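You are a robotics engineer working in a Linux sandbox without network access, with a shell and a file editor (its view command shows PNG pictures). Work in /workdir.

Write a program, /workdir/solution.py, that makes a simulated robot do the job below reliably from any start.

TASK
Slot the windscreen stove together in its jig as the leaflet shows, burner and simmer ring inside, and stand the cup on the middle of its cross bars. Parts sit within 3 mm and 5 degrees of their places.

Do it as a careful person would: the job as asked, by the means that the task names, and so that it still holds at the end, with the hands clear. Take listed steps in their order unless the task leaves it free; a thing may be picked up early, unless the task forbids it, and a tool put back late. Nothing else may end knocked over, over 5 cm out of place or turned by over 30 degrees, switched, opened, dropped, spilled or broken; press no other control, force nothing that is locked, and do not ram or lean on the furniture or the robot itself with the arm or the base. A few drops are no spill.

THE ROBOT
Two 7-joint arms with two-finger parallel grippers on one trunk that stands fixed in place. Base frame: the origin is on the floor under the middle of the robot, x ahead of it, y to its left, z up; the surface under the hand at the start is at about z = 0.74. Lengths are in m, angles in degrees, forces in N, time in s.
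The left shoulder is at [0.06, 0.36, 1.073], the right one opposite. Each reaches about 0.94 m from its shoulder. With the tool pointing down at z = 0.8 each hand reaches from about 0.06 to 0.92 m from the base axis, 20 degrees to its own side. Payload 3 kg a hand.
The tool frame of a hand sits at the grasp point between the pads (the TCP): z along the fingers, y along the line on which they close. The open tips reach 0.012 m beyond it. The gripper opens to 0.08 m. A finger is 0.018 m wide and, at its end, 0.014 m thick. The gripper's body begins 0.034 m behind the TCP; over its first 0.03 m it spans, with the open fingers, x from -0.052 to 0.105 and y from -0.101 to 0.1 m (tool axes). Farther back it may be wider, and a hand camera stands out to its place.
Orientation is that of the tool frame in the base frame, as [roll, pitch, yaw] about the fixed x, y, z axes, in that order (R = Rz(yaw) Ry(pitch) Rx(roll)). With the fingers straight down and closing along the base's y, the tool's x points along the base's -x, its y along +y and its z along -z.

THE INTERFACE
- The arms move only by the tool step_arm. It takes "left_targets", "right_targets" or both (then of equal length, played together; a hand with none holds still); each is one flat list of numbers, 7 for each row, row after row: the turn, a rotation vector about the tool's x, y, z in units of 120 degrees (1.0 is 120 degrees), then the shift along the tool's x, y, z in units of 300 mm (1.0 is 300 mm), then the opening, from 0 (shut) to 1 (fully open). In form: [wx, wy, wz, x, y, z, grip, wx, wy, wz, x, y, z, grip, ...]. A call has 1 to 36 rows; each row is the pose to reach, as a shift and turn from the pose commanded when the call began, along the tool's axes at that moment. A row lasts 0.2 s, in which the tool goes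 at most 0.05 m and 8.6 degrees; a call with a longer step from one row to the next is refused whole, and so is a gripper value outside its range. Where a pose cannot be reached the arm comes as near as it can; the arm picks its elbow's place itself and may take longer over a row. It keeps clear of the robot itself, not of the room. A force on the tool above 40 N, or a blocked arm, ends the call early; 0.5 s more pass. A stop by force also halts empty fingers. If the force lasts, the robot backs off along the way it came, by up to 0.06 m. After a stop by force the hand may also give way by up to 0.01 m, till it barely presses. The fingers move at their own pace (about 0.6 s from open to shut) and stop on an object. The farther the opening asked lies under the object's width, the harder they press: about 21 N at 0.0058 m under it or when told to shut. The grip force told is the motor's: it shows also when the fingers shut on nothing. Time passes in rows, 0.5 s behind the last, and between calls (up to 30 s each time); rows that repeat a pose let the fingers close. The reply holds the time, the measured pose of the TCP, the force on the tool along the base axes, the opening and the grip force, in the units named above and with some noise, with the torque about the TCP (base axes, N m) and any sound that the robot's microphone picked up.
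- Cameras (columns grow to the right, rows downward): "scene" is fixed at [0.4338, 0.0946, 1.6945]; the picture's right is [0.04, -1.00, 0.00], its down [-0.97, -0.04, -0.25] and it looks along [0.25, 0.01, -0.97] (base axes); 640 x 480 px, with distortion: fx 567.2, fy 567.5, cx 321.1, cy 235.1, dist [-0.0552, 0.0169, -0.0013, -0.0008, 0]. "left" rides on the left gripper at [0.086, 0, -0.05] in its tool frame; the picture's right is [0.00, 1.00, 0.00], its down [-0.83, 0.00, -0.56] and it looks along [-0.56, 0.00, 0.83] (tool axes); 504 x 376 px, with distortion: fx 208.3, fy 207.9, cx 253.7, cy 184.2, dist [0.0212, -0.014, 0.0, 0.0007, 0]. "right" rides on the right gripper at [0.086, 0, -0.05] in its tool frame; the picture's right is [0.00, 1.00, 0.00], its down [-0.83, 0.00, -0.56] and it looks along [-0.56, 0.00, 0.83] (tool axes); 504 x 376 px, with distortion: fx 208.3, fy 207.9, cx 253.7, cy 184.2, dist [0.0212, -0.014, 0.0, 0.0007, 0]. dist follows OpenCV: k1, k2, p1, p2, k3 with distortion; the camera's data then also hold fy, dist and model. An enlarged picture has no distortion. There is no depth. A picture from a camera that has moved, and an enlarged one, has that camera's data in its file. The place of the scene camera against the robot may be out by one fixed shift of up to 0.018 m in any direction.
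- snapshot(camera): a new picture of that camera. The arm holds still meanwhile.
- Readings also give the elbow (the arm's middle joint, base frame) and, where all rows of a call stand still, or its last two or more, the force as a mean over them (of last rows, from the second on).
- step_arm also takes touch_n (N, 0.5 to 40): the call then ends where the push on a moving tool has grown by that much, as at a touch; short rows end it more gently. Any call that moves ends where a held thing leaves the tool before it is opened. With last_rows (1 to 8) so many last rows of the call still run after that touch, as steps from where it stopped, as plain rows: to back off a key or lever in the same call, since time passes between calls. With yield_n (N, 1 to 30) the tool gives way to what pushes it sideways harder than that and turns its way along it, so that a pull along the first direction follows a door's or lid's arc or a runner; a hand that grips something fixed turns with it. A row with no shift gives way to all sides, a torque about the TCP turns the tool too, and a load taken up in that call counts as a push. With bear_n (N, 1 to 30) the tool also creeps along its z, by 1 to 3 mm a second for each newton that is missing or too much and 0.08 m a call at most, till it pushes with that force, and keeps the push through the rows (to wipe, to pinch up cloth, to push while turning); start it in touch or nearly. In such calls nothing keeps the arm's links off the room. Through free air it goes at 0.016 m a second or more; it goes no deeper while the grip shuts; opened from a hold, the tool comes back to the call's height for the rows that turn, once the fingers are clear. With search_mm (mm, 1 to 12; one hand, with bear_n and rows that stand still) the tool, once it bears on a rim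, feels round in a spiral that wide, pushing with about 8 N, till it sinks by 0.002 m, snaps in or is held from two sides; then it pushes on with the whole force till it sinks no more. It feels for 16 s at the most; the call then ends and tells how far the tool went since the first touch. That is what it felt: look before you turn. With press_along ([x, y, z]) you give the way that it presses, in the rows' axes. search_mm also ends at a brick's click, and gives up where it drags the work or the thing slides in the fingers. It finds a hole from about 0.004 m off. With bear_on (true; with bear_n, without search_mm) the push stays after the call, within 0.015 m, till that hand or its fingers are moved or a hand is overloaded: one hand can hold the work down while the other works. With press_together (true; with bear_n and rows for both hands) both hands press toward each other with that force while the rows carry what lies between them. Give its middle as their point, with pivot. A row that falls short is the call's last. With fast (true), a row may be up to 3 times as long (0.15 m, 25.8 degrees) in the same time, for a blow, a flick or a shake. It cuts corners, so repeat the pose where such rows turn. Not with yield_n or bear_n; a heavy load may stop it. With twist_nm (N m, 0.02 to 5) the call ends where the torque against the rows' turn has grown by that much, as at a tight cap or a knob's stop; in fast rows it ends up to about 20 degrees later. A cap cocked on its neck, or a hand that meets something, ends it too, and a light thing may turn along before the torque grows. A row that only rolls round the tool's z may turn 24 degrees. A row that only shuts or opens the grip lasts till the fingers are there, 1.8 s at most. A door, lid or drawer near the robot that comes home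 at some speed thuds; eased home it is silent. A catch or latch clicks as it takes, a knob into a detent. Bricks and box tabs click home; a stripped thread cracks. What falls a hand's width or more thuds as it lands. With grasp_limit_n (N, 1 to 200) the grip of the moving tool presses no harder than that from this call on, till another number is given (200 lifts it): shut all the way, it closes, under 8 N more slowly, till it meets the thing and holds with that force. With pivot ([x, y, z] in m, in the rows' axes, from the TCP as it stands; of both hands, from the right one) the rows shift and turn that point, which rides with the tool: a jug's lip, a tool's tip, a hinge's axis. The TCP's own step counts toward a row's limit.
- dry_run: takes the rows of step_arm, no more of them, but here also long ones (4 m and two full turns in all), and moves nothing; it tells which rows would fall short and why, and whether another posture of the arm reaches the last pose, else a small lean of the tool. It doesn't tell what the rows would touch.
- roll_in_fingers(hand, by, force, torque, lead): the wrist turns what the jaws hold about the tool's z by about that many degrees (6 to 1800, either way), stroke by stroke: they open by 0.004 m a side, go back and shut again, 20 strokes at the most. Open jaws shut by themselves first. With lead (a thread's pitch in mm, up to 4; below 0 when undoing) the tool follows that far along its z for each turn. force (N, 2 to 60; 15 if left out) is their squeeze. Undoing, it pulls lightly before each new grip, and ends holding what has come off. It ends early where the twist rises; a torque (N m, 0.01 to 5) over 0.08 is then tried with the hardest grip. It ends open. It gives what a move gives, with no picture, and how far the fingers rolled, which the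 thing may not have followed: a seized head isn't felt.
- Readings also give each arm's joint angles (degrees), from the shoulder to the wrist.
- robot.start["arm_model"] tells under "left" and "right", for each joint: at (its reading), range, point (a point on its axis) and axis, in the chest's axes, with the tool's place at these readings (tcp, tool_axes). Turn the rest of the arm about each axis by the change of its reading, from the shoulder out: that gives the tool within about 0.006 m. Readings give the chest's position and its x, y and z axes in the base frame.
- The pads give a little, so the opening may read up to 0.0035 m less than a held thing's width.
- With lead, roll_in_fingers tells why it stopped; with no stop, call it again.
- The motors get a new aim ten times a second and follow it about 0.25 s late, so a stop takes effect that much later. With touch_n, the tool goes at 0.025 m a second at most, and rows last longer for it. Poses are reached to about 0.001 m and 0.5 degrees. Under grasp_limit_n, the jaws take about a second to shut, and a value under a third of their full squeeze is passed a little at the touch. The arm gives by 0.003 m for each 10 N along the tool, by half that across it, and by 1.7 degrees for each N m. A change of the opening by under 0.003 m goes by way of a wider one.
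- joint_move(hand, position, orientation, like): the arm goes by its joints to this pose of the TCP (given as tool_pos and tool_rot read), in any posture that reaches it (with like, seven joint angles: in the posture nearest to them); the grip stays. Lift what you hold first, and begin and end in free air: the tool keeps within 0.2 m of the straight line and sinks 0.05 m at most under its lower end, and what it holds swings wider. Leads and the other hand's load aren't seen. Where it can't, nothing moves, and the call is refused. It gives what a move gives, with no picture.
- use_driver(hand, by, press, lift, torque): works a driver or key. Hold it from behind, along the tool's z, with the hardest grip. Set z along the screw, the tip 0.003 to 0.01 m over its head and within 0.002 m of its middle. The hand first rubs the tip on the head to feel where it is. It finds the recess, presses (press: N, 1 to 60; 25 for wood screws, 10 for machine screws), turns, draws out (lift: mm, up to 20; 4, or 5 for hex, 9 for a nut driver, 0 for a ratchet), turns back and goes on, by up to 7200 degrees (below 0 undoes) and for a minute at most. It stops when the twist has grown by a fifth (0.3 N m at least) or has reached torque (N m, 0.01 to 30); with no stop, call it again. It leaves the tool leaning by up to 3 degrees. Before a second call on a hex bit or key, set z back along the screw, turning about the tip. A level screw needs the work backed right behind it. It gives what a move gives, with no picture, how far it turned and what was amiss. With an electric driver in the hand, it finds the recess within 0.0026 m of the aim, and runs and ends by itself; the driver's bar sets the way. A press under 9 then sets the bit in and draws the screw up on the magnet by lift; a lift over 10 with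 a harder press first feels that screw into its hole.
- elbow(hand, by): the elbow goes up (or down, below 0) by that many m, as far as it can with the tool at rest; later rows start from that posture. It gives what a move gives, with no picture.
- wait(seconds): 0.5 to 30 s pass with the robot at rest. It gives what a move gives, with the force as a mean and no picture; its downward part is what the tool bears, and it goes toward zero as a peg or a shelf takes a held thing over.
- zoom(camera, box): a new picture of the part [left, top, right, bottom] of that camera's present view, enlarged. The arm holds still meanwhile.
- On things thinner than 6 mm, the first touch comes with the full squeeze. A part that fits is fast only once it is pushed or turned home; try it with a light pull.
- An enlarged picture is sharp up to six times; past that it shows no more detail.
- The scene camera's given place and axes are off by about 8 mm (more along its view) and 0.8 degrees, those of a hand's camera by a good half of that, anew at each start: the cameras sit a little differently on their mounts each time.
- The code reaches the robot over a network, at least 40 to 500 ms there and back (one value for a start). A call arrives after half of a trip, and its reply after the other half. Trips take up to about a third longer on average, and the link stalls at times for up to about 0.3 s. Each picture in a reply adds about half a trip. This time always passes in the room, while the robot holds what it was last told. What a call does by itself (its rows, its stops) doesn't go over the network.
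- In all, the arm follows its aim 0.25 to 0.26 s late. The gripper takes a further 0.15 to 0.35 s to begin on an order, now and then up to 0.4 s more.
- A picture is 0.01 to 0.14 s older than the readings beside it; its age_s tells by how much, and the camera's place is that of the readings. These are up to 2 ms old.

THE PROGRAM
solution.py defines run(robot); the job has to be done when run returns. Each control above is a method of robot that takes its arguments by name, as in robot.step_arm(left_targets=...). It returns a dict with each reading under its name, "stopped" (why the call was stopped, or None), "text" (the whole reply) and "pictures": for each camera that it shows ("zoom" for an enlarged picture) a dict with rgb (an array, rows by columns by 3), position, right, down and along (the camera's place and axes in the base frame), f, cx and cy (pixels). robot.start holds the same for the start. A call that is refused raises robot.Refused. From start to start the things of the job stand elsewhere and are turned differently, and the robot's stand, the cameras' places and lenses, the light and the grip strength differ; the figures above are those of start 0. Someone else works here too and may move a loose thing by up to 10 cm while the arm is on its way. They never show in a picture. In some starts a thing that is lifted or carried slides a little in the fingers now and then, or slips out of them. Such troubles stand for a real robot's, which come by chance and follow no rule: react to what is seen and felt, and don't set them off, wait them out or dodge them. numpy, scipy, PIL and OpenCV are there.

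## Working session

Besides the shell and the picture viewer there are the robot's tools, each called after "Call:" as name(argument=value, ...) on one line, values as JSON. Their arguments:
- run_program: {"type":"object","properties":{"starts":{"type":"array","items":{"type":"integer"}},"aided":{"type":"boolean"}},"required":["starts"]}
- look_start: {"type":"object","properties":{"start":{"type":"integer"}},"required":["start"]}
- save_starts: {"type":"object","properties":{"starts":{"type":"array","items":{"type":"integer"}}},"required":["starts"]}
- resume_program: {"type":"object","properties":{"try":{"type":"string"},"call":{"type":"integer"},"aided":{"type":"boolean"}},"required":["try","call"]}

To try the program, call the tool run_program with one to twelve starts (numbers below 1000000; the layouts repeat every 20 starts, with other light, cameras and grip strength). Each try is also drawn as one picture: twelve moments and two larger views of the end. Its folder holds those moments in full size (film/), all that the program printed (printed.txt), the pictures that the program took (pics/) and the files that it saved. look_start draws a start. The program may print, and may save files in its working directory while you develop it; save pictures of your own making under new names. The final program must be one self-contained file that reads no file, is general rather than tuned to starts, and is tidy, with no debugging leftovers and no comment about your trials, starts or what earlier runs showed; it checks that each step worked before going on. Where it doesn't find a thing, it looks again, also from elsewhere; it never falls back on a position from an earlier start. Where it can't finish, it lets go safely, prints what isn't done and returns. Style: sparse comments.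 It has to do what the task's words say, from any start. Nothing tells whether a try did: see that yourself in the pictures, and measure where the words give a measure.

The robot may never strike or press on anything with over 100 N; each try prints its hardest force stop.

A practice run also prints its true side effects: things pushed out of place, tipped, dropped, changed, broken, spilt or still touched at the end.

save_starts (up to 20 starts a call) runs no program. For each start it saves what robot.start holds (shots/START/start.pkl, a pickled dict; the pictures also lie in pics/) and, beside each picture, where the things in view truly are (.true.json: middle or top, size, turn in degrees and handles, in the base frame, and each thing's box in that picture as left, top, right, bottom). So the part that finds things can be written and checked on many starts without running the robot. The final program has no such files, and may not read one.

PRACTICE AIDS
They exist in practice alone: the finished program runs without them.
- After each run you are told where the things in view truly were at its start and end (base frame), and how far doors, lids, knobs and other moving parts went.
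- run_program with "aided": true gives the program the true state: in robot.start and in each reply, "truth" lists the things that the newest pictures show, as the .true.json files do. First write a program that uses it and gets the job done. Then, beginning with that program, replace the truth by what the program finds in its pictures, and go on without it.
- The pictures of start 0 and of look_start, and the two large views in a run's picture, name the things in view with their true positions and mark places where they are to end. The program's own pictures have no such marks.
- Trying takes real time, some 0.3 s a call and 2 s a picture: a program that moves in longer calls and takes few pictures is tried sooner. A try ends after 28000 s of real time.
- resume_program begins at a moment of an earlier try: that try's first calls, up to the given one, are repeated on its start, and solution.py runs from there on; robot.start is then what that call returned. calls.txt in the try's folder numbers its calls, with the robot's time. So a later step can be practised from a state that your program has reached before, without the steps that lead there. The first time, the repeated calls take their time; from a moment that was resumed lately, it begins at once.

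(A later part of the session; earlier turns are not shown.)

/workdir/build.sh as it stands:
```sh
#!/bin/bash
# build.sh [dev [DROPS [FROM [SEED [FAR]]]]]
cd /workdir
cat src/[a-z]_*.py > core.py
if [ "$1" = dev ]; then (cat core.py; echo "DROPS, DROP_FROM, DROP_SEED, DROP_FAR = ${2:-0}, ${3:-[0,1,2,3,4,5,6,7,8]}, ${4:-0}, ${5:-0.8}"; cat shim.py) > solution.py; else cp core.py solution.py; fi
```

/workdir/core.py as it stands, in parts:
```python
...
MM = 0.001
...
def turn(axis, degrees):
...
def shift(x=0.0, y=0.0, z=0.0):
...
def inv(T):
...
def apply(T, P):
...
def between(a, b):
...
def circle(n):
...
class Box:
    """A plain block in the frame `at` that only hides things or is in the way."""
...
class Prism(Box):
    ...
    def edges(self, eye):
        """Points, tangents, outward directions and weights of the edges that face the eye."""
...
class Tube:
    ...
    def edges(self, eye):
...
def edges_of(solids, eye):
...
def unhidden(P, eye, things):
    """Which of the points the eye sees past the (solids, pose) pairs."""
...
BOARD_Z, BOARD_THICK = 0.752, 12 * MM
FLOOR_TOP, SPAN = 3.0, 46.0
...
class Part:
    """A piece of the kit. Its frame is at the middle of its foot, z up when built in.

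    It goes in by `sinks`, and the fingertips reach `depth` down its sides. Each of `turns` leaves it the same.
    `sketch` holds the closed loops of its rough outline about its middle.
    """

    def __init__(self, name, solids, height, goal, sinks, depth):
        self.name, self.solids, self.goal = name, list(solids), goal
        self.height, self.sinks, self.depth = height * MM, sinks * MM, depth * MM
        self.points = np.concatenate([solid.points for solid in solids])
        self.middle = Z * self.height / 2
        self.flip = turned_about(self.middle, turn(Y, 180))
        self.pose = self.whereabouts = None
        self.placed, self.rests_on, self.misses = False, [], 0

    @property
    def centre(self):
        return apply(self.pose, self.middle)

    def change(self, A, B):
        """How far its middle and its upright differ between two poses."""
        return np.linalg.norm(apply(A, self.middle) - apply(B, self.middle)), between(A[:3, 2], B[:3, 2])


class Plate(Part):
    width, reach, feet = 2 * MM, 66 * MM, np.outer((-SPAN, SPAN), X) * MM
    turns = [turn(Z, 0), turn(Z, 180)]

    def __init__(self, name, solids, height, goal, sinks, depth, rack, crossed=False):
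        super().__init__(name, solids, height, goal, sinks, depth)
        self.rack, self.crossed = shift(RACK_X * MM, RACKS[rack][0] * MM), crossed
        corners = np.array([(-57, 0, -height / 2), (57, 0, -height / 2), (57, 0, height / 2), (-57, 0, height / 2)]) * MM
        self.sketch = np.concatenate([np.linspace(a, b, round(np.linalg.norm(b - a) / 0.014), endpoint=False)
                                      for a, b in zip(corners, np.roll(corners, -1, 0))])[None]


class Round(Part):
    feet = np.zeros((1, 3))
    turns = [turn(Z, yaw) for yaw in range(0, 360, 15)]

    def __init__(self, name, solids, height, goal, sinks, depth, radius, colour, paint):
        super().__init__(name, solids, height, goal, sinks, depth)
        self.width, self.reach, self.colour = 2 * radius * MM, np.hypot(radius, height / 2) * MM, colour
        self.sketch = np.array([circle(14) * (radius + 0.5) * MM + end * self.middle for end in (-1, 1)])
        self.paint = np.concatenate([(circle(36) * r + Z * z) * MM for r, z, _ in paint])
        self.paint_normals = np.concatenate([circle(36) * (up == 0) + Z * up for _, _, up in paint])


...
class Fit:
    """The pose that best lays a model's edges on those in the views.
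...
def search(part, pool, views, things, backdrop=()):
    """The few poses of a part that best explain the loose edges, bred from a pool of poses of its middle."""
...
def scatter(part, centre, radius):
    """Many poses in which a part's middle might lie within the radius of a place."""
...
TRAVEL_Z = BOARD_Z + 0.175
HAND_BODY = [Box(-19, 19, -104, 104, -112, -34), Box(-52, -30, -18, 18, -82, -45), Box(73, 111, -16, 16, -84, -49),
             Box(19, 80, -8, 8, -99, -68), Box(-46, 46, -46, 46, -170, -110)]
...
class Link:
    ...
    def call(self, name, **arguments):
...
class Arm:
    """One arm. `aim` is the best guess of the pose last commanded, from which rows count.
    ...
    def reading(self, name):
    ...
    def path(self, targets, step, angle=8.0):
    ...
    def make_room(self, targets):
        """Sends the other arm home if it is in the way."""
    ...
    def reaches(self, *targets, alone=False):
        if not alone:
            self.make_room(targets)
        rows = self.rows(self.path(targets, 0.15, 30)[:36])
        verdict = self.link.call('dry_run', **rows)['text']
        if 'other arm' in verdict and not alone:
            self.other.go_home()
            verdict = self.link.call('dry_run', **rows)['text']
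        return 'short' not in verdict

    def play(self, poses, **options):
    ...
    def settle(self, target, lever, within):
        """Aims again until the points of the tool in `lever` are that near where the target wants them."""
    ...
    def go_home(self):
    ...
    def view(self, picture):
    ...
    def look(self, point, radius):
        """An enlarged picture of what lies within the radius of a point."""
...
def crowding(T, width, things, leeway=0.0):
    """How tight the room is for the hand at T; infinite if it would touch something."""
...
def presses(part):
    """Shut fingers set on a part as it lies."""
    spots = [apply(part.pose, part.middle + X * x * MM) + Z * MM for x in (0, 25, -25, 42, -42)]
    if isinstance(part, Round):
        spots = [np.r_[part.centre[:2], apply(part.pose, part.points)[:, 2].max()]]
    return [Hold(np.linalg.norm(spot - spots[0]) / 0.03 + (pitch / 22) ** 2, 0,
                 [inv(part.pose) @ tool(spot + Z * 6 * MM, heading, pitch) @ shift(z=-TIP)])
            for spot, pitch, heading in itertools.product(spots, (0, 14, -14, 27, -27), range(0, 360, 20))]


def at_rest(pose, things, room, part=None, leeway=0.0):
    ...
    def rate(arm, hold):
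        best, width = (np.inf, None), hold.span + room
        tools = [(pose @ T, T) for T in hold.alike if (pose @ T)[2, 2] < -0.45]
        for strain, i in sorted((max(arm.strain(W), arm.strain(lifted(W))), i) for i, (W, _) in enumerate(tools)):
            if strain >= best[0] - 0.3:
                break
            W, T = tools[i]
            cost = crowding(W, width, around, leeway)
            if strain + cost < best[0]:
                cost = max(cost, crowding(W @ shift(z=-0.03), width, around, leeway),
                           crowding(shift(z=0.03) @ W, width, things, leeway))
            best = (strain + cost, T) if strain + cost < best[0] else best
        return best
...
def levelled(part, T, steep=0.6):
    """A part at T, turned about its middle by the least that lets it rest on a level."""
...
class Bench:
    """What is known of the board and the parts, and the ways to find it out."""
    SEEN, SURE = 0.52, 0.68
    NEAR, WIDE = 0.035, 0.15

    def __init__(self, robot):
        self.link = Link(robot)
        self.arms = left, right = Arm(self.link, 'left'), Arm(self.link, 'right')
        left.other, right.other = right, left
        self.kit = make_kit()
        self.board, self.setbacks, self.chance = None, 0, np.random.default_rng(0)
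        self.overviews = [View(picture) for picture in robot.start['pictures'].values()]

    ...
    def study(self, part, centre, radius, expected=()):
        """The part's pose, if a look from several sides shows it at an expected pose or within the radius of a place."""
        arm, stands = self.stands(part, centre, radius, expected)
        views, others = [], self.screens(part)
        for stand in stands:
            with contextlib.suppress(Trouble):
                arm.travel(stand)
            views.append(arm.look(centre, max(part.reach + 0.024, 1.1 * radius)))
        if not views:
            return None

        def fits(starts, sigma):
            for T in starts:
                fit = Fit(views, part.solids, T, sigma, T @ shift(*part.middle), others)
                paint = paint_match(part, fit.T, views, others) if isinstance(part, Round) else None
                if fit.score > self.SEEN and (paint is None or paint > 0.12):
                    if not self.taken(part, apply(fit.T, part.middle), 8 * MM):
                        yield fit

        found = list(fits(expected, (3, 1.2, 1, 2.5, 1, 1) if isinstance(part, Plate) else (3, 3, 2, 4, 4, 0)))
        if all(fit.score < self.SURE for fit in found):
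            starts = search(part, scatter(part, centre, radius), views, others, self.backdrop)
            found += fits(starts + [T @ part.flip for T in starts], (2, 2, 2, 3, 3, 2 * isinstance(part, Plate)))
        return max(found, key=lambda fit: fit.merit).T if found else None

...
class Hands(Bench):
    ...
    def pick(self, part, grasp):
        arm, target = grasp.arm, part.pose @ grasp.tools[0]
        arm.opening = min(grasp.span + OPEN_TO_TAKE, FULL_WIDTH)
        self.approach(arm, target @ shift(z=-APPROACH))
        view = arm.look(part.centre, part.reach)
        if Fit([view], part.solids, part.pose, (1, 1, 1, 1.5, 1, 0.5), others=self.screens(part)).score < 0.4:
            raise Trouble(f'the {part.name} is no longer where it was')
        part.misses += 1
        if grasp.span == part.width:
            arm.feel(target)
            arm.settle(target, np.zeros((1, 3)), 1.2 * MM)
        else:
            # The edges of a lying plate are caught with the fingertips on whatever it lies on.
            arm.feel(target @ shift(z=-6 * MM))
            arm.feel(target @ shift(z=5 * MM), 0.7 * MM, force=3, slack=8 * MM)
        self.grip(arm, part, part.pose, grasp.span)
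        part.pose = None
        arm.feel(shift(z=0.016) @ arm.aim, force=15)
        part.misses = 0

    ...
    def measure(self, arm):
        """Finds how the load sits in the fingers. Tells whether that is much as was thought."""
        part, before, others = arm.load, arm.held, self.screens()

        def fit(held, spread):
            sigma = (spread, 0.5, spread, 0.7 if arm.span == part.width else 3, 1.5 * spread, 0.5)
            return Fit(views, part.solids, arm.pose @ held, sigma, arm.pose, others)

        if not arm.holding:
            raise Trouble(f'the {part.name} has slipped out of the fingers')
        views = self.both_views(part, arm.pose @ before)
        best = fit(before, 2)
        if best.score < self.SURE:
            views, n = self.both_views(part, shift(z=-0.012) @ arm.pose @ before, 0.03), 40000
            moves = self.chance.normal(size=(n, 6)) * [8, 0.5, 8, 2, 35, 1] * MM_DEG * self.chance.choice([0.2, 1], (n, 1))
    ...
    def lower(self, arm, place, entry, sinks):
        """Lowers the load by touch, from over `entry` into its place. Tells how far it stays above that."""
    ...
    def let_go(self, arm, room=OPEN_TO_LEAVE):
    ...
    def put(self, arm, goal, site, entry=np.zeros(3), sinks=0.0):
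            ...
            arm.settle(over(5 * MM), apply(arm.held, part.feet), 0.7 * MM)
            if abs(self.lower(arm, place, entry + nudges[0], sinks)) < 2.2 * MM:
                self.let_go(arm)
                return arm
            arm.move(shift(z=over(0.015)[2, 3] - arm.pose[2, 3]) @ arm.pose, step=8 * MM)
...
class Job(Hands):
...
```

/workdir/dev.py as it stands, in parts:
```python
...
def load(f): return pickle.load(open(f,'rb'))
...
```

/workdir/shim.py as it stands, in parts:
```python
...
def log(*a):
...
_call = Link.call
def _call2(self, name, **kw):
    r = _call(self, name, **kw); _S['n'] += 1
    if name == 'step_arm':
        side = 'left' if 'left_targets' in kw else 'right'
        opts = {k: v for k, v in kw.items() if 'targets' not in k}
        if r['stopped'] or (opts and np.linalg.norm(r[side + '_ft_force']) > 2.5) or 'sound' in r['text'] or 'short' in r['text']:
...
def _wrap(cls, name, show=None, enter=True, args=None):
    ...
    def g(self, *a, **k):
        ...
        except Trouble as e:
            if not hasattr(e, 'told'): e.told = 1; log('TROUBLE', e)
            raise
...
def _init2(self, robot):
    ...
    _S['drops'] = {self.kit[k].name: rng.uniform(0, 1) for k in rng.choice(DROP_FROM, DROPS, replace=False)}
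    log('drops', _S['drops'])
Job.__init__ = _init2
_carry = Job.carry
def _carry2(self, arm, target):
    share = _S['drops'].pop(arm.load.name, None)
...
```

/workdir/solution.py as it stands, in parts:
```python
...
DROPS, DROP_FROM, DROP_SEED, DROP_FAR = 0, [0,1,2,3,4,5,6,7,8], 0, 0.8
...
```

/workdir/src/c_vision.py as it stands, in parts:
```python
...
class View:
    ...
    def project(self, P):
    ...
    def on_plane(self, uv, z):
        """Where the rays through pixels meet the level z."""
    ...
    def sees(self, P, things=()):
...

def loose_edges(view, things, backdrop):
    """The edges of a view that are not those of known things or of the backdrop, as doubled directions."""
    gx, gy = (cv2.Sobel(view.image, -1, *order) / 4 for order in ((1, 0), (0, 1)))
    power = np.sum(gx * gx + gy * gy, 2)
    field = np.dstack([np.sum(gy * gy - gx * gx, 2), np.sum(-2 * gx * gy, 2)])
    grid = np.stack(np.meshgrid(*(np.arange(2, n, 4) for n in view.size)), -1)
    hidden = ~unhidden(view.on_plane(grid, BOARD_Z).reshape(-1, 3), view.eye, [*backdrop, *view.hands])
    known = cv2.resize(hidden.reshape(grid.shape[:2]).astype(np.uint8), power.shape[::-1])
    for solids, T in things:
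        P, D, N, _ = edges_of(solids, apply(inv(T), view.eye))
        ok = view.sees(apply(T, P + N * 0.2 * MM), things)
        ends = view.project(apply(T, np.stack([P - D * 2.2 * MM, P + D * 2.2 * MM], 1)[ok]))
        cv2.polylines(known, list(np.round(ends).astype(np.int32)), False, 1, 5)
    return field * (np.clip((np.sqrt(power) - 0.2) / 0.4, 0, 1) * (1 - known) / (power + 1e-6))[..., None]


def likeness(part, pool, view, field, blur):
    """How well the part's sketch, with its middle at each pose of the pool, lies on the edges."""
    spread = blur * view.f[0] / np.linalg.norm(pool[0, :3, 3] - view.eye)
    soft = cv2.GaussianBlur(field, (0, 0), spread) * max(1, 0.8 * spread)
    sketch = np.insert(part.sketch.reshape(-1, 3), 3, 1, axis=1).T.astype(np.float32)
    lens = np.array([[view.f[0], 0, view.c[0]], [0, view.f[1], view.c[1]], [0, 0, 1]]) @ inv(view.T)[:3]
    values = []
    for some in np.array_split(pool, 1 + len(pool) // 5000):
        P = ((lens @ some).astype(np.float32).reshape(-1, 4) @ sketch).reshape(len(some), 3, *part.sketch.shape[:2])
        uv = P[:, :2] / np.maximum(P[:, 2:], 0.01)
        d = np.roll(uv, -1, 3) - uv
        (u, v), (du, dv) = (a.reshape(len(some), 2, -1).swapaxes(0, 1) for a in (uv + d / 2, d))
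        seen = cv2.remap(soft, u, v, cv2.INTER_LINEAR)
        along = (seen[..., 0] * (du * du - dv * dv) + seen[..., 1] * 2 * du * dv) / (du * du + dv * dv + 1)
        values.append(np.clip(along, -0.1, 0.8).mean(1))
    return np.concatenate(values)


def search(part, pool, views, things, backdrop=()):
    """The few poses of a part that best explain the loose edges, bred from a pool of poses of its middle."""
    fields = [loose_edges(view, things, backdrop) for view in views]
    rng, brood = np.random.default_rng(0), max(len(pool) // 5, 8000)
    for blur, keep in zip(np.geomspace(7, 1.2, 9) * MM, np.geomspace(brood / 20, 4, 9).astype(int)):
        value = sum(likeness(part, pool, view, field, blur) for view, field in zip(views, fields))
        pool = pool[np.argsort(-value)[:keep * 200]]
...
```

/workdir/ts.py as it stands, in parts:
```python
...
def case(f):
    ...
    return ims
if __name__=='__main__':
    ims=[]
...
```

View /workdir/tmp/a.png

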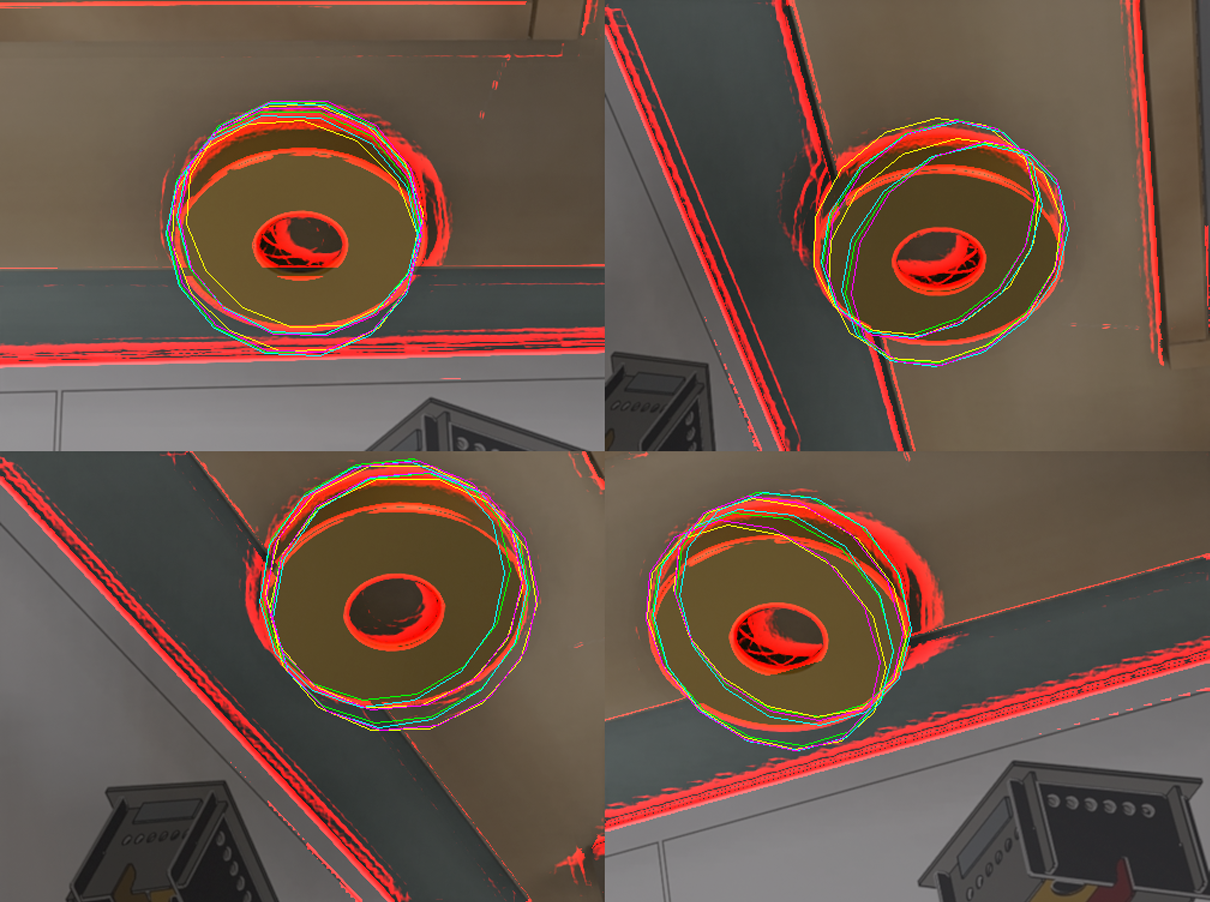

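```bash
cd /workdir; cat > ts2.py <<'EOF'
"""benchmark of search: pseudo truth = best merit over many starts (cached)"""
from ts import *
import os,re
def best_fit(part,views,others,starts):
    F=[Fit(views,part.solids,T,(2,2,2,3,3,2*isinstance(part,Plate)),T@shift(*part.middle),others) for T in starts+[T@part.flip for T in starts]]
    return max(F,key=lambda f:f.merit)
def cases(pattern):
    out=[]
    for f in sorted(glob.glob(pattern)):
        d,part,views,others,back=case(f)
        if d['n']==40000: continue
        r=.035 if d['n']<40000 else .15; c=d['centre']; t=f[:-4]+'.truth'
        if not os.path.exists(t):
            st=list(d['found'])+[levelled(part,T) for T in d['found'][:2]]+search(part,scatter(part,c+[.003,0,0],r),views,others,back)
            F=best_fit(part,views,others,st); pickle.dump((F.T,F.score),open(t,'wb'))
        T,s=load(t)
        if s>.68: out.append((f,part,views,others,back,c,r,T))
    return out
def err(part,A,T):
    d,a=part.change(A,T); a=min(a,180-a)
    if isinstance(part,Plate): n=between(A[:3,1],T[:3,1]); a=max(a,min(n,180-n))
    return d/MM,a
def bench(C,seeds=2,verbose=True):
    bad=[];n=0;t=time.time();E=[]
    for f,part,views,others,back,c,r,T in C:
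        for s in range(seeds):
            off=np.random.default_rng(s).normal(size=3)*[.006,.006,0]*(s>0)
            found=core.search(part,core.scatter(part,c+off,r),views,others,back); n+=1
            e=min((err(part,A,T) for A in found),key=lambda e:e[0]/3+e[1]/5); E.append(e)
            if e[0]>5 or e[1]>9: bad.append((f[5:],part.name,np.round(e,0).tolist()))
    print('bad',len(bad),'of',n,'median',np.median(E,0),'p90',np.percentile(E,90,axis=0),f'{(time.time()-t)/n:.1f}s',bad if verbose else '',flush=True)
if __name__=='__main__':
    C=cases('runs/017_*/s*.pkl'); print(len(C)); bench(C)
EOF
OMP_NUM_THREADS=1 timeout 570 python3 ts2.py
```

```text
41
bad 12 of 82 median [1.39 2.49] p90 [ 2.54 12.06] 0.7s [('017_start0/s002.pkl', 'simmer ring', [1.0, 12.0]), ('017_start2/s002.pkl', 'simmer ring', [2.0, 9.0]), ('017_start2/s003.pkl', 'burner', [1.0, 10.0]), ('017_start2/s003.pkl', 'burner', [1.0, 11.0]), ('017_start4/s002.pkl', 'simmer ring', [2.0, 14.0]), ('017_start6/s002.pkl', 'simmer ring', [1.0, 21.0]), ('017_start6/s002.pkl', 'simmer ring', [1.0, 24.0]), ('017_start6/s003.pkl', 'simmer ring', [0.0, 24.0]), ('017_start6/s003.pkl', 'simmer ring', [1.0, 22.0]), ('017_start6/s004.pkl', 'simmer ring', [3.0, 13.0]), ('017_start7/s006.pkl', 'simmer ring', [1.0, 22.0]), ('017_start7/s006.pkl', 'simmer ring', [1.0, 24.0])]
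```

```bash
cd /workdir; python3 - <<'EOF'
s=open('src/c_vision.py').read()
old=s[s.index("def loose_edges"):s.index("def search(")]
new='''def loose_edges(view, things, backdrop):
    """The sharp edges of a view that are not those of known things or of the backdrop, as doubled directions."""
    gx, gy = (cv2.Sobel(view.image, -1, *order) / 4 for order in ((1, 0), (0, 1)))
    power = np.sum(gx * gx + gy * gy, 2)
    field = np.dstack([np.sum(gy * gy - gx * gx, 2), np.sum(-2 * gx * gy, 2)])
    sharp = np.sqrt(power) - THIN * cv2.GaussianBlur(np.sqrt(power), (0, 0), 3)
    grid = np.stack(np.meshgrid(*(np.arange(2, n, 4) for n in view.size)), -1)
    hidden = ~unhidden(view.on_plane(grid, BOARD_Z).reshape(-1, 3), view.eye, [*backdrop, *view.hands])
    known = cv2.resize(hidden.reshape(grid.shape[:2]).astype(np.uint8), power.shape[::-1])
    for solids, T in things:
        P, D, N, _ = edges_of(solids, apply(inv(T), view.eye))
        ok = view.sees(apply(T, P + N * 0.2 * MM), things)
        ends = view.project(apply(T, np.stack([P - D * 2.2 * MM, P + D * 2.2 * MM], 1)[ok]))
        cv2.polylines(known, list(np.round(ends).astype(np.int32)), False, 1, 5)
    return field * (np.clip((sharp - LOW) / RISE, 0, 1) * (1 - known) / (power + 1e-6))[..., None]


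THIN, LOW, RISE, HIDE, GAIN = 0, 0.2, 0.4, 0, 0.8


def likeness(part, pool, view, field, blur):
    """How well the part's sketch, with its middle at each pose of the pool, lies on the edges."""
    spread = blur * view.f[0] / np.linalg.norm(pool[0, :3, 3] - view.eye)
    soft = cv2.GaussianBlur(field, (0, 0), spread) * max(1, GAIN * spread)
    sketch = np.insert(part.sketch.reshape(-1, 3), 3, 1, axis=1).T.astype(np.float32)
    lens = np.array([[view.f[0], 0, view.c[0]], [0, view.f[1], view.c[1]], [0, 0, 1]]) @ inv(view.T)[:3]
    values = []
    for some in np.array_split(pool, 1 + len(pool) // 5000):
        P = ((lens @ some).astype(np.float32).reshape(-1, 4) @ sketch).reshape(len(some), 3, *part.sketch.shape[:2])
        uv = P[:, :2] / np.maximum(P[:, 2:], 0.01)
        d = np.roll(uv, -1, 3) - uv
        (u, v), (du, dv) = (a.reshape(len(some), 2, -1).swapaxes(0, 1) for a in (uv + d / 2, d))
        seen = cv2.remap(soft, u, v, cv2.INTER_LINEAR)
        along = (seen[..., 0] * (du * du - dv * dv) + seen[..., 1] * 2 * du * dv) / (du * du + dv * dv + 1)
        if isinstance(part, Round) and HIDE:
            eye = np.einsum('nij,ni->nj', some[:, :3, :3], view.eye - some[:, :3, 3])
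            along *= (eye[:, :2] @ sketch[:2] > 0) | (eye[:, 2:] * sketch[2] > 0)
        values.append(np.clip(along, -0.1, 0.8).mean(1))
    return np.concatenate(values)


'''
open('src/c_vision.py','w').write(s.replace(old,new))
EOF
./build.sh dev; cat > ts3.py <<'EOF'
from ts2 import *
C=cases('runs/017_*/s*.pkl')
for v in sys.argv[1:]:
    core.THIN,core.LOW,core.RISE,core.HIDE,core.GAIN,inner=eval(v)
    for c in C:
        p=c[1]
        if isinstance(p,Round):
            p.sketch=p.sketch[:2]
            if inner and p.name!='cup': p.sketch=np.r_[p.sketch,[circle(14)*(.0101 if 'ring' in p.name else .015)+p.middle]]
    print(v,end=' '); bench(C)
EOF
export OMP_NUM_THREADS=1; timeout 570 python3 ts3.py 0,.2,.4,1,.8,0 .8,.1,.3,0,.8,0 0,.2,.4,1,.8,1 > tmp/o1.txt & timeout 570 python3 ts3.py .8,.1,.3,1,.8,0 .8,.1,.3,1,.8,1 1,.05,.25,1,.8,1; wait; cat tmp/o1.txt
```

```text
.8,.1,.3,1,.8,0 bad 0 of 82 median [0.98 1.46] p90 [1.76 2.78] 0.8s []
.8,.1,.3,1,.8,1 bad 2 of 82 median [0.66 1.13] p90 [1.7  2.67] 0.8s [('017_start2/s003.pkl', 'burner', [14.0, 28.0]), ('017_start2/s003.pkl', 'burner', [25.0, 23.0])]
1,.05,.25,1,.8,1 bad 2 of 82 median [0.65 1.08] p90 [1.73 2.22] 0.8s [('017_start2/s003.pkl', 'burner', [16.0, 25.0]), ('017_start2/s003.pkl', 'burner', [21.0, 25.0])]
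0,.2,.4,1,.8,0 bad 2 of 82 median [1.57 2.27] p90 [3.36 5.1 ] 0.8s [('017_start2/s003.pkl', 'burner', [14.0, 24.0]), ('017_start2/s003.pkl', 'burner', [17.0, 24.0])]
.8,.1,.3,0,.8,0 bad 3 of 82 median [1.03 1.48] p90 [2.02 3.71] 0.8s [('017_start0/s002.pkl', 'simmer ring', [1.0, 11.0]), ('017_start7/s006.pkl', 'simmer ring', [1.0, 22.0]), ('017_start7/s006.pkl', 'simmer ring', [3.0, 24.0])]
0,.2,.4,1,.8,1 bad 2 of 82 median [1.17 1.84] p90 [3.16 3.85] 0.8s [('017_start2/s003.pkl', 'burner', [23.0, 23.0]), ('017_start2/s003.pkl', 'burner', [10.0, 26.0])]
```

```bash
cd /workdir; cat > ed.py <<'EOF'
def rep(f, *pairs):
    f = 'src/' + f if not f.startswith(('shim', 'mock')) else f
    s = open(f).read()
    for a, b in zip(pairs[::2], pairs[1::2]):
        assert s.count(a) == 1, (f, s.count(a), a)
        s = s.replace(a, b)
    open(f, 'w').write(s)
EOF
python3 - <<'EOF'
from ed import rep
rep('c_vision.py', "THIN, LOW, RISE, HIDE, GAIN = 0, 0.2, 0.4, 0, 0.8", "THIN, LOW, RISE, HIDE, GAIN = 0.8, 0.1, 0.3, 1, 0.8")
rep('b_models.py', "turns = [turn(Z, yaw) for yaw in range(0, 360, 15)]", "turns = [turn(Z, yaw) for yaw in range(0, 360, 9)]",
    "    width, reach, feet = 2 * MM, 66 * MM, np.outer((-SPAN, SPAN), X) * MM\n", "    width, reach, feet, sure = 2 * MM, 66 * MM, np.outer((-SPAN, SPAN), X) * MM, 0.76\n",
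    "    feet = np.zeros((1, 3))\n", "    feet, sure = np.zeros((1, 3)), 0.68\n",
    "    `sketch` holds the closed loops of its rough outline about its middle.\n",
    "    `sketch` holds the closed loops of its rough outline about its middle. A fit that scores `sure` is beyond doubt.\n")
rep('d_arms.py', "Box(-19, 19, -104, 104, -112, -34)", "Box(-19, 19, -102, 102, -112, -34)",
"""        if not alone:
            self.make_room(targets)
        rows = self.rows(self.path(targets, 0.15, 30)[:36])
        verdict = self.link.call('dry_run', **rows)['text']
        if 'other arm' in verdict and not alone:
            self.other.go_home()
            verdict = self.link.call('dry_run', **rows)['text']
        return 'short' not in verdict
""", """        \"\"\"Whether the arm can pass these poses, if need be once an empty arm has gone home.\"\"\"
        if not alone:
            self.make_room(targets)
        verdict = self.link.call('dry_run', **self.rows(self.path(targets, 0.15, 30)[:36]))['text']
        hindered = self.other if 'other arm' in verdict else self
        if 'short' in verdict and not alone and hindered.load is None and hindered.goal is not hindered.home:
            hindered.go_home()
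            return self.reaches(*targets, alone=True)
        return 'short' not in verdict
""")
rep('e_plan.py', """                cost = max(cost, crowding(W @ shift(z=-0.03), width, around, leeway),
                           crowding(shift(z=0.03) @ W, width, things, leeway))
""", """                cost = max(cost, crowding(W @ shift(z=-0.03), width, around, leeway),
                           crowding(W, hold.span, things, leeway), crowding(shift(z=0.03) @ W, width, things, leeway))
""",
"""        spots = [np.r_[part.centre[:2], apply(part.pose, part.points)[:, 2].max()]]
""", """        spots = [np.r_[part.centre[:2] - (back, 0), apply(part.pose, part.points)[:, 2].max()] for back in (0, 0.013)]
""", "(0, 14, -14, 27, -27), range(0, 360, 20))]", "(0, 14, -14, 27, -27, 38, -38), range(0, 360, 15))]")
rep('f_scene.py', "    SEEN, SURE = 0.52, 0.68\n    NEAR, WIDE = 0.035, 0.15\n", "    SEEN, NEAR, WIDE = 0.52, 0.035, 0.15\n", "fit.score < self.SURE", "fit.score < part.sure")
rep('g_hands.py', "best.score < self.SURE", "best.score < part.sure", "view = arm.look(part.centre, part.reach)\n", "view = arm.look(part.centre, part.reach + 0.02)\n",
"""            if abs(self.lower(arm, place, entry + nudges[0], sinks)) < 2.2 * MM:
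                self.let_go(arm)
""", """            above = self.lower(arm, place, entry + nudges[0], sinks)
            if abs(above) < 2.2 * MM:
                arm.settle(shift(z=above + 0.2 * MM) @ place @ inv(arm.held), apply(arm.held, part.feet), 0.9 * MM)
                self.let_go(arm)
""")
rep('shim.py', "    log('drops', _S['drops'])\n", "    log('drops', _S['drops'])\n    for k in DRAGS: self.kit[k].misses = 2\n",
"_carry = Job.carry\n", """_home = Arm.go_home
def _home2(self):
    n = _S['n']; _home(self)
    if _S['n'] > n: log('home', self.side, self.reading('joint angles'))
Arm.go_home = _home2
_carry = Job.carry
""", "    r = _call(self, name, **kw); _S['n'] += 1\n", "    r = _call(self, name, **kw); _S['n'] += 1\n    if 'bear_n' in kw: log('BEAR', r['text'][:300].replace('\\n', ' | '))\n")
rep('shim.py', "if not hasattr(e, 'told'): e.told = 1; log('TROUBLE', e)", "if not hasattr(e, 'told'): e.told = 1; log('TROUBLE', e, [a.width for a in self.arms])")
EOF
cat > build.sh <<'EOF'
#!/bin/bash
# build.sh [dev [DROPS [FROM [SEED [FAR [DRAGS]]]]]]
cd /workdir
cat src/[a-z]_*.py > core.py
if [ "$1" = dev ]; then (cat core.py; echo "DROPS, DROP_FROM, DROP_SEED, DROP_FAR, DRAGS = ${2:-0}, ${3:-[0,1,2,3,4,5,6,7,8]}, ${4:-0}, ${5:-0.8}, ${6:-[]}"; cat shim.py) > solution.py; else cp core.py solution.py; fi
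EOF
./build.sh dev; grep -n "self.goal\b" src/d_arms.py;  OMP_NUM_THREADS=1 python3 t18.py
```

```text
65:        self.aim, self.goal, self.opening = self.pose, self.pose, FULL_WIDTH
143:            self.goal, poses = poses[n - 1], poses[n:]
144:            miss = untwist(inv(self.goal) @ self.pose)
147:                self.aim = self.goal = self.pose
149:            self.aim = self.goal @ twist(0.5 * miss)
177:        if np.allclose(self.goal, target, atol=2e-3) and (self.load or abs(self.width - self.opening) < 0.01):
[ 0.13 -0.02  0.01]
right 212 off 145 lean 31 tip 6.1 strain 3.3 cost 9.1
right 212 off 145 lean 31 tip 7.7 strain 3.3 cost 9.7
right 167 off 99 lean 44 tip 7.7 strain 2.1 cost 11.5
2.323035955429077
right 172 off 104 lean 37 tip 7.7 strain 2.3 cost 10.2
right 172 off 104 lean 44 tip 7.7 strain 2.0 cost 11.7
2.2396626472473145
right 213 off 146 lean 31 tip 6.1 strain 3.4 cost 9.1
right 213 off 146 lean 31 tip 7.7 strain 3.3 cost 9.7
right 168 off 100 lean 44 tip 7.7 strain 2.1 cost 11.5
2.0034303665161133
56 0.6265645027160645 [array([-6., 15.,  0.]), array([-9., 22.,  0.]), array([-11.,  26.,   0.]), array([-14.,  14.,   0.]), array([-16.,   0.,   0.]), array([-17., -17.,   0.]), array([-15., -37.,   0.]), array([-20.,  20.,   0.]), array([-22.,   9.,   0.]), array([-23.,  23.,   0.])]
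right 30 lean 27 cost 4.1
right 210 lean 27 cost 5.5
right 165 lean 38 cost 5.7
left -195 lean 38 cost 6.4
left -210 lean 38 cost 6.5
0.42695164680480957
```

```bash
cd /workdir; ./build.sh dev 1 "[2,3,4,5,6,7]" 0 0.8 "[1]"
```

```text
(no output)
```

Call:
run_program(starts=[18,23,31,32,33,34,35,36], aided=true)

```text
start 18: the program ran to its end; ended at 1015 s after 486 calls; force stops 0; side effects: none; picture: runs/019_start18/film.png
truly, at the start (base frame, m): blue jet burner middle [0.637, -0.061, 0.767], turned 156.0 degrees; brass simmer ring middle [0.873, -0.026, 0.758], turned 101.0 degrees; silver side wall middle [0.805, 0.111, 0.784], turned 0.0 degrees; silver side wall middle [0.805, 0.161, 0.784], turned 0.0 degrees; black end wall middle [0.805, 0.209, 0.784], turned 0.0 degrees; black end wall middle [0.805, -0.131, 0.784], turned 0.0 degrees; brass cross bar middle [0.805, -0.18, 0.764], turned 0.0 degrees; red cross bar middle [0.805, -0.23, 0.764], turned 0.0 degrees; orange banded cup middle [0.677, -0.232, 0.783], turned 34.0 degrees; stove floor plate middle [0.745, -0.01, 0.76], turned -90.0 degrees; slot stove project board middle [0.745, -0.01, 0.752], turned -90.0 degrees; grey lead middle [0.684, 0.55, 0.742]
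truly, at the end (base frame, m): blue jet burner middle [0.745, -0.009, 0.77], turned 170.0 degrees; brass simmer ring middle [0.745, -0.009, 0.781], turned 138.0 degrees; silver side wall middle [0.745, -0.056, 0.787], turned 0.0 degrees; silver side wall middle [0.745, 0.036, 0.787], turned 0.0 degrees; black end wall middle [0.699, -0.01, 0.787], turned -90.0 degrees; black end wall middle [0.791, -0.009, 0.787], turned 90.0 degrees; brass cross bar middle [0.745, -0.01, 0.819], turned 90.0 degrees; red cross bar middle [0.745, -0.009, 0.819], turned 0.0 degrees; orange banded cup middle [0.745, -0.011, 0.862], turned 10.0 degrees

start 23: the program ran to its end; ended at 620 s after 342 calls; force stops 0; side effects: none; picture: runs/019_start23/film.png
truly, at the start (base frame, m): blue jet burner middle [0.519, -0.129, 0.755], turned 169.0 degrees; brass simmer ring middle [0.65, 0.274, 0.746], turned -19.0 degrees; silver side wall middle [0.755, 0.061, 0.784], turned 0.0 degrees; silver side wall middle [0.755, 0.111, 0.784], turned 0.0 degrees; black end wall middle [0.755, 0.159, 0.784], turned 0.0 degrees; black end wall middle [0.755, -0.181, 0.784], turned 0.0 degrees; brass cross bar middle [0.755, -0.23, 0.764], turned 0.0 degrees; red cross bar middle [0.755, -0.28, 0.764], turned 0.0 degrees; orange banded cup middle [0.54, -0.007, 0.779], turned -39.0 degrees; stove floor plate middle [0.695, -0.06, 0.76], turned -90.0 degrees; slot stove project board middle [0.695, -0.06, 0.752], turned -90.0 degrees; red lead middle [0.634, 0.36, 0.743]; red plug middle [0.752, 0.33, 0.746], turned -90.0 degrees; red plug middle [0.752, 0.39, 0.746], turned -90.0 degrees; grey lead middle [0.634, 0.5, 0.742]; grey plug middle [0.751, 0.47, 0.745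], turned -90.0 degrees
truly, at the end (base frame, m): blue jet burner middle [0.695, -0.059, 0.77], turned -154.0 degrees; brass simmer ring middle [0.695, -0.058, 0.781], turned 8.0 degrees; silver side wall middle [0.695, -0.106, 0.787], turned 0.0 degrees; silver side wall middle [0.695, -0.014, 0.787], turned -180.0 degrees; black end wall middle [0.649, -0.06, 0.787], turned -90.0 degrees; black end wall middle [0.741, -0.06, 0.787], turned 90.0 degrees; brass cross bar middle [0.695, -0.06, 0.819], turned 90.0 degrees; red cross bar middle [0.695, -0.06, 0.819], turned 0.0 degrees; orange banded cup middle [0.695, -0.06, 0.862], turned -53.0 degrees; grey lead middle [0.634, 0.5, 0.742]; red lead middle [0.634, 0.36, 0.743]

start 31: the program ran to its end; ended at 2402 s after 1197 calls; force stops 1, the hardest at 40 N; side effects: none; picture: runs/019_start31/film.png
truly, at the start (base frame, m): blue jet burner middle [0.79, 0.264, 0.763], turned 82.0 degrees; brass simmer ring middle [0.648, 0.269, 0.753], turned -19.0 degrees; silver side wall middle [0.755, 0.111, 0.784], turned 0.0 degrees; silver side wall middle [0.755, 0.161, 0.784], turned 0.0 degrees; black end wall middle [0.755, 0.209, 0.784], turned 0.0 degrees; black end wall middle [0.755, -0.131, 0.784], turned 0.0 degrees; brass cross bar middle [0.755, -0.18, 0.764], turned 0.0 degrees; red cross bar middle [0.755, -0.23, 0.764], turned 0.0 degrees; orange banded cup middle [0.633, 0.104, 0.783], turned 20.0 degrees; red lead middle [0.634, 0.41, 0.743]; red plug middle [0.752, 0.38, 0.746], turned -90.0 degrees; red plug middle [0.752, 0.44, 0.746], turned -90.0 degrees; grey lead middle [0.634, 0.55, 0.742]; grey plug middle [0.751, 0.52, 0.745], turned -90.0 degrees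; stove floor plate middle [0.695, -0.01, 0.76], turned -90.0 degrees; slot stove project board middle [0.695, -0.01, 0.752], turned -90.0 degrees
truly, at the end (base frame, m): blue jet burner middle [0.674, -0.084, 0.77], turned 60.0 degrees; brass simmer ring middle [0.674, -0.083, 0.781], turned -2.0 degrees; silver side wall middle [0.679, -0.13, 0.787], turned 2.0 degrees; silver side wall middle [0.675, -0.037, 0.787], turned 2.0 degrees; black end wall middle [0.631, -0.085, 0.787], turned -88.0 degrees; black end wall middle [0.723, -0.082, 0.787], turned 92.0 degrees; brass cross bar middle [0.639, -0.156, 0.757], turned -171.0 degrees; red cross bar middle [0.744, -0.301, 0.764], turned 2.0 degrees; orange banded cup middle [0.608, 0.031, 0.783], turned 23.0 degrees; red lead middle [0.634, 0.41, 0.743]; grey lead middle [0.634, 0.55, 0.742]
Stopped because the right hand met something: stopped in row 3 (right hand): the force on the tool changed by as much as was asked; the commanded pose now lies on the row's line, as far along as the tool got. Not in place: simmer ring, first side wall, second side wall, first end wall, second end wall, brass cross bar, red cross bar, cup

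start 32: the program ran to its end; ended at 1560 s after 966 calls; force stops 0; side effects: none; picture: runs/019_start32/film.png
truly, at the start (base frame, m): blue jet burner middle [0.526, 0.277, 0.767], turned -6.0 degrees; brass simmer ring middle [0.53, 0.016, 0.758], turned 92.0 degrees; silver side wall middle [0.705, 0.211, 0.784], turned 0.0 degrees; silver side wall middle [0.705, 0.261, 0.784], turned 0.0 degrees; black end wall middle [0.705, 0.309, 0.784], turned 0.0 degrees; black end wall middle [0.705, -0.031, 0.784], turned 0.0 degrees; brass cross bar middle [0.705, -0.08, 0.764], turned 0.0 degrees; red cross bar middle [0.705, -0.13, 0.764], turned 0.0 degrees; orange banded cup middle [0.65, -0.196, 0.777], turned -27.0 degrees; windscreen stove leaflet middle [0.919, 0.041, 0.873], turned -91.0 degrees; stove floor plate middle [0.645, 0.09, 0.76], turned -90.0 degrees; slot stove project board middle [0.645, 0.09, 0.752], turned -90.0 degrees; yellow match box middle [0.895, -0.325, 0.748], turned -75.0 degrees; red plug middle [0.702, 0.48, 0.746], turned -90.0 degrees; red lead middle [0.584, 0.51, 0.743]; spool of copper wire middle [0.985, -0.29, 0.764], turned -76.0 degrees
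truly, at the end (base frame, m): blue jet burner middle [0.55, 0.23, 0.767], turned 179.0 degrees; brass simmer ring middle [0.561, 0.058, 0.782], turned -177.0 degrees; silver side wall middle [0.647, 0.169, 0.763], turned -9.0 degrees; silver side wall middle [0.668, 0.27, 0.784], turned 3.0 degrees; black end wall middle [0.665, 0.319, 0.784], turned 3.0 degrees; black end wall middle [0.68, -0.022, 0.784], turned 3.0 degrees; brass cross bar middle [0.682, -0.071, 0.764], turned 3.0 degrees; red cross bar middle [0.685, -0.121, 0.764], turned 3.0 degrees; orange banded cup middle [0.644, -0.192, 0.771], turned -17.0 degrees; red lead middle [0.584, 0.51, 0.743]; grey lead middle [0.584, 0.65, 0.742]
Stopped because the burner does not go in. Not in place: burner, simmer ring, first side wall, second side wall, first end wall, second end wall, brass cross bar, red cross bar, cup

start 33: the program ran to its end; ended at 2910 s after 1383 calls; force stops 0; side effects: none; picture: runs/019_start33/film.png
truly, at the start (base frame, m): blue jet burner middle [0.478, 0.018, 0.755], turned 46.0 degrees; brass simmer ring middle [0.699, 0.298, 0.746], turned 113.0 degrees; silver side wall middle [0.705, 0.111, 0.784], turned 0.0 degrees; silver side wall middle [0.705, 0.161, 0.784], turned 0.0 degrees; black end wall middle [0.705, 0.209, 0.784], turned 0.0 degrees; black end wall middle [0.705, -0.131, 0.784], turned 0.0 degrees; brass cross bar middle [0.705, -0.18, 0.764], turned 0.0 degrees; red cross bar middle [0.705, -0.23, 0.764], turned 0.0 degrees; orange banded cup middle [0.541, -0.186, 0.783], turned 89.0 degrees; red lead middle [0.584, 0.41, 0.743]; red plug middle [0.702, 0.38, 0.746], turned -90.0 degrees; red plug middle [0.702,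 0.44, 0.746], turned -90.0 degrees; stove floor plate middle [0.645, -0.01, 0.76], turned -90.0 degrees; slot stove project board middle [0.645, -0.01, 0.752], turned -90.0 degrees; grey plug middle [0.701, 0.52, 0.745], turned -90.0 degrees; grey lead middle [0.584, 0.55, 0.742]
truly, at the end (base frame, m): blue jet burner middle [0.616, 0.09, 0.77], turned -34.0 degrees; brass simmer ring middle [0.616, 0.091, 0.78], turned -14.0 degrees; silver side wall middle [0.607, 0.043, 0.788], turned 3.0 degrees; silver side wall middle [0.612, 0.135, 0.787], turned 3.0 degrees; black end wall middle [0.563, 0.086, 0.787], turned -93.0 degrees; black end wall middle [0.656, 0.092, 0.787], turned 88.0 degrees; brass cross bar middle [0.591, 0.091, 0.793], turned 65.0 degrees; red cross bar middle [0.687, -0.127, 0.764], turned 3.0 degrees; orange banded cup middle [0.524, -0.095, 0.783], turned 92.0 degrees; red lead middle [0.584, 0.41, 0.743]; grey lead middle [0.584, 0.55, 0.742]
Stopped because the left hand met something: stopped in row 2 (left hand): the force on the tool changed by as much as was asked; the commanded pose now lies on the row's line, as far along as the tool got. Not in place: simmer ring, first side wall, second side wall, first end wall, second end wall, brass cross bar, red cross bar, cup

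start 34: the program ran to its end; ended at 1354 s after 631 calls; force stops 0; side effects: none; picture: runs/019_start34/film.png
truly, at the start (base frame, m): blue jet burner middle [0.567, 0.062, 0.755], turned 54.0 degrees; brass simmer ring middle [0.667, 0.052, 0.758], turned -95.0 degrees; silver side wall middle [0.805, 0.061, 0.784], turned 0.0 degrees; silver side wall middle [0.805, 0.111, 0.784], turned 0.0 degrees; black end wall middle [0.805, 0.159, 0.784], turned 0.0 degrees; black end wall middle [0.805, -0.181, 0.784], turned 0.0 degrees; brass cross bar middle [0.805, -0.23, 0.764], turned 0.0 degrees; red cross bar middle [0.805, -0.28, 0.764], turned 0.0 degrees; orange banded cup middle [0.686, -0.22, 0.783], turned 126.0 degrees; red lead middle [0.684, 0.36, 0.743]; stove floor plate middle [0.745, -0.06, 0.76], turned -90.0 degrees; slot stove project board middle [0.745, -0.06, 0.752], turned -90.0 degrees; red plug middle [0.802, 0.33, 0.746], turned -90.0 degrees; red plug middle [0.802, 0.39, 0.746], turned -90.0 degrees
truly, at the end (base frame, m): blue jet burner middle [0.746, -0.061, 0.77], turned 82.0 degrees; brass simmer ring middle [0.746, -0.061, 0.781], turned -93.0 degrees; silver side wall middle [0.745, -0.106, 0.787], turned 0.0 degrees; silver side wall middle [0.745, -0.014, 0.787], turned 0.0 degrees; black end wall middle [0.699, -0.061, 0.787], turned -90.0 degrees; black end wall middle [0.79, -0.06, 0.787], turned 90.0 degrees; brass cross bar middle [0.745, -0.06, 0.819], turned 90.0 degrees; red cross bar middle [0.807, -0.281, 0.764], turned 0.0 degrees; orange banded cup middle [0.686, -0.22, 0.783], turned 126.0 degrees
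Stopped because there is no way to take the red cross bar. Not in place: red cross bar, cup

start 35: the program ran to its end; ended at 500 s after 310 calls; force stops 0; side effects: none; picture: runs/019_start35/film.png
truly, at the start (base frame, m): blue jet burner middle [0.696, 0.241, 0.755], turned -19.0 degrees; brass simmer ring middle [0.613, 0.076, 0.758], turned 151.0 degrees; silver side wall middle [0.805, 0.061, 0.784], turned 0.0 degrees; silver side wall middle [0.805, 0.111, 0.784], turned 0.0 degrees; black end wall middle [0.805, 0.159, 0.784], turned 0.0 degrees; black end wall middle [0.805, -0.181, 0.784], turned 0.0 degrees; brass cross bar middle [0.805, -0.23, 0.764], turned 0.0 degrees; red cross bar middle [0.805, -0.28, 0.764], turned 0.0 degrees; orange banded cup middle [0.699, -0.198, 0.783], turned -172.0 degrees; red lead middle [0.684, 0.36, 0.743]; stove floor plate middle [0.745, -0.06, 0.76], turned -90.0 degrees; slot stove project board middle [0.745, -0.06, 0.752], turned -90.0 degrees; red plug middle [0.802, 0.33, 0.746], turned -90.0 degrees; red plug middle [0.802, 0.39, 0.746], turned -90.0 degrees; grey lead middle [0.684, 0.5, 0.742]; grey plug middle [0.801, 0.47, 0.745], turned -90.0 degrees
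truly, at the end (base frame, m): blue jet burner middle [0.745, -0.06, 0.77], turned 18.0 degrees; brass simmer ring middle [0.745, -0.06, 0.781], turned 104.0 degrees; silver side wall middle [0.745, -0.106, 0.787], turned 0.0 degrees; silver side wall middle [0.745, -0.014, 0.787], turned 0.0 degrees; black end wall middle [0.699, -0.06, 0.787], turned -90.0 degrees; black end wall middle [0.791, -0.06, 0.787], turned 90.0 degrees; brass cross bar middle [0.745, -0.059, 0.819], turned 90.0 degrees; red cross bar middle [0.745, -0.06, 0.819], turned 0.0 degrees; orange banded cup middle [0.745, -0.061, 0.862], turned 163.0 degrees

start 36: the program ran to its end; ended at 912 s after 489 calls; force stops 0; side effects: none; picture: runs/019_start36/film.png
truly, at the start (base frame, m): blue jet burner middle [0.611, -0.045, 0.767], turned -167.0 degrees; brass simmer ring middle [0.623, 0.275, 0.752], turned 23.0 degrees; silver side wall middle [0.805, 0.111, 0.784], turned 0.0 degrees; silver side wall middle [0.805, 0.161, 0.784], turned 0.0 degrees; black end wall middle [0.805, 0.209, 0.784], turned 0.0 degrees; black end wall middle [0.805, -0.131, 0.784], turned 0.0 degrees; brass cross bar middle [0.805, -0.18, 0.764], turned 0.0 degrees; red cross bar middle [0.805, -0.23, 0.764], turned 0.0 degrees; orange banded cup middle [0.852, 0.02, 0.783], turned -93.0 degrees; red lead middle [0.684, 0.41, 0.743]; red plug middle [0.802, 0.38, 0.746], turned -90.0 degrees; stove floor plate middle [0.745, -0.01, 0.76], turned -90.0 degrees; slot stove project board middle [0.745, -0.01, 0.752], turned -90.0 degrees; red plug middle [0.802, 0.44, 0.746], turned -90.0 degrees; grey lead middle [0.684, 0.55, 0.742]; grey plug middle [0.801, 0.52, 0.745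], turned -90.0 degrees
truly, at the end (base frame, m): blue jet burner middle [0.746, -0.01, 0.77], turned -176.0 degrees; brass simmer ring middle [0.746, -0.01, 0.781], turned 42.0 degrees; silver side wall middle [0.746, -0.056, 0.787], turned 0.0 degrees; silver side wall middle [0.745, 0.036, 0.787], turned 0.0 degrees; black end wall middle [0.699, -0.01, 0.787], turned -90.0 degrees; black end wall middle [0.791, -0.01, 0.787], turned 90.0 degrees; brass cross bar middle [0.746, -0.01, 0.819], turned 90.0 degrees; red cross bar middle [0.745, -0.01, 0.819], turned 0.0 degrees; orange banded cup middle [0.745, -0.01, 0.862], turned -73.0 degrees
```

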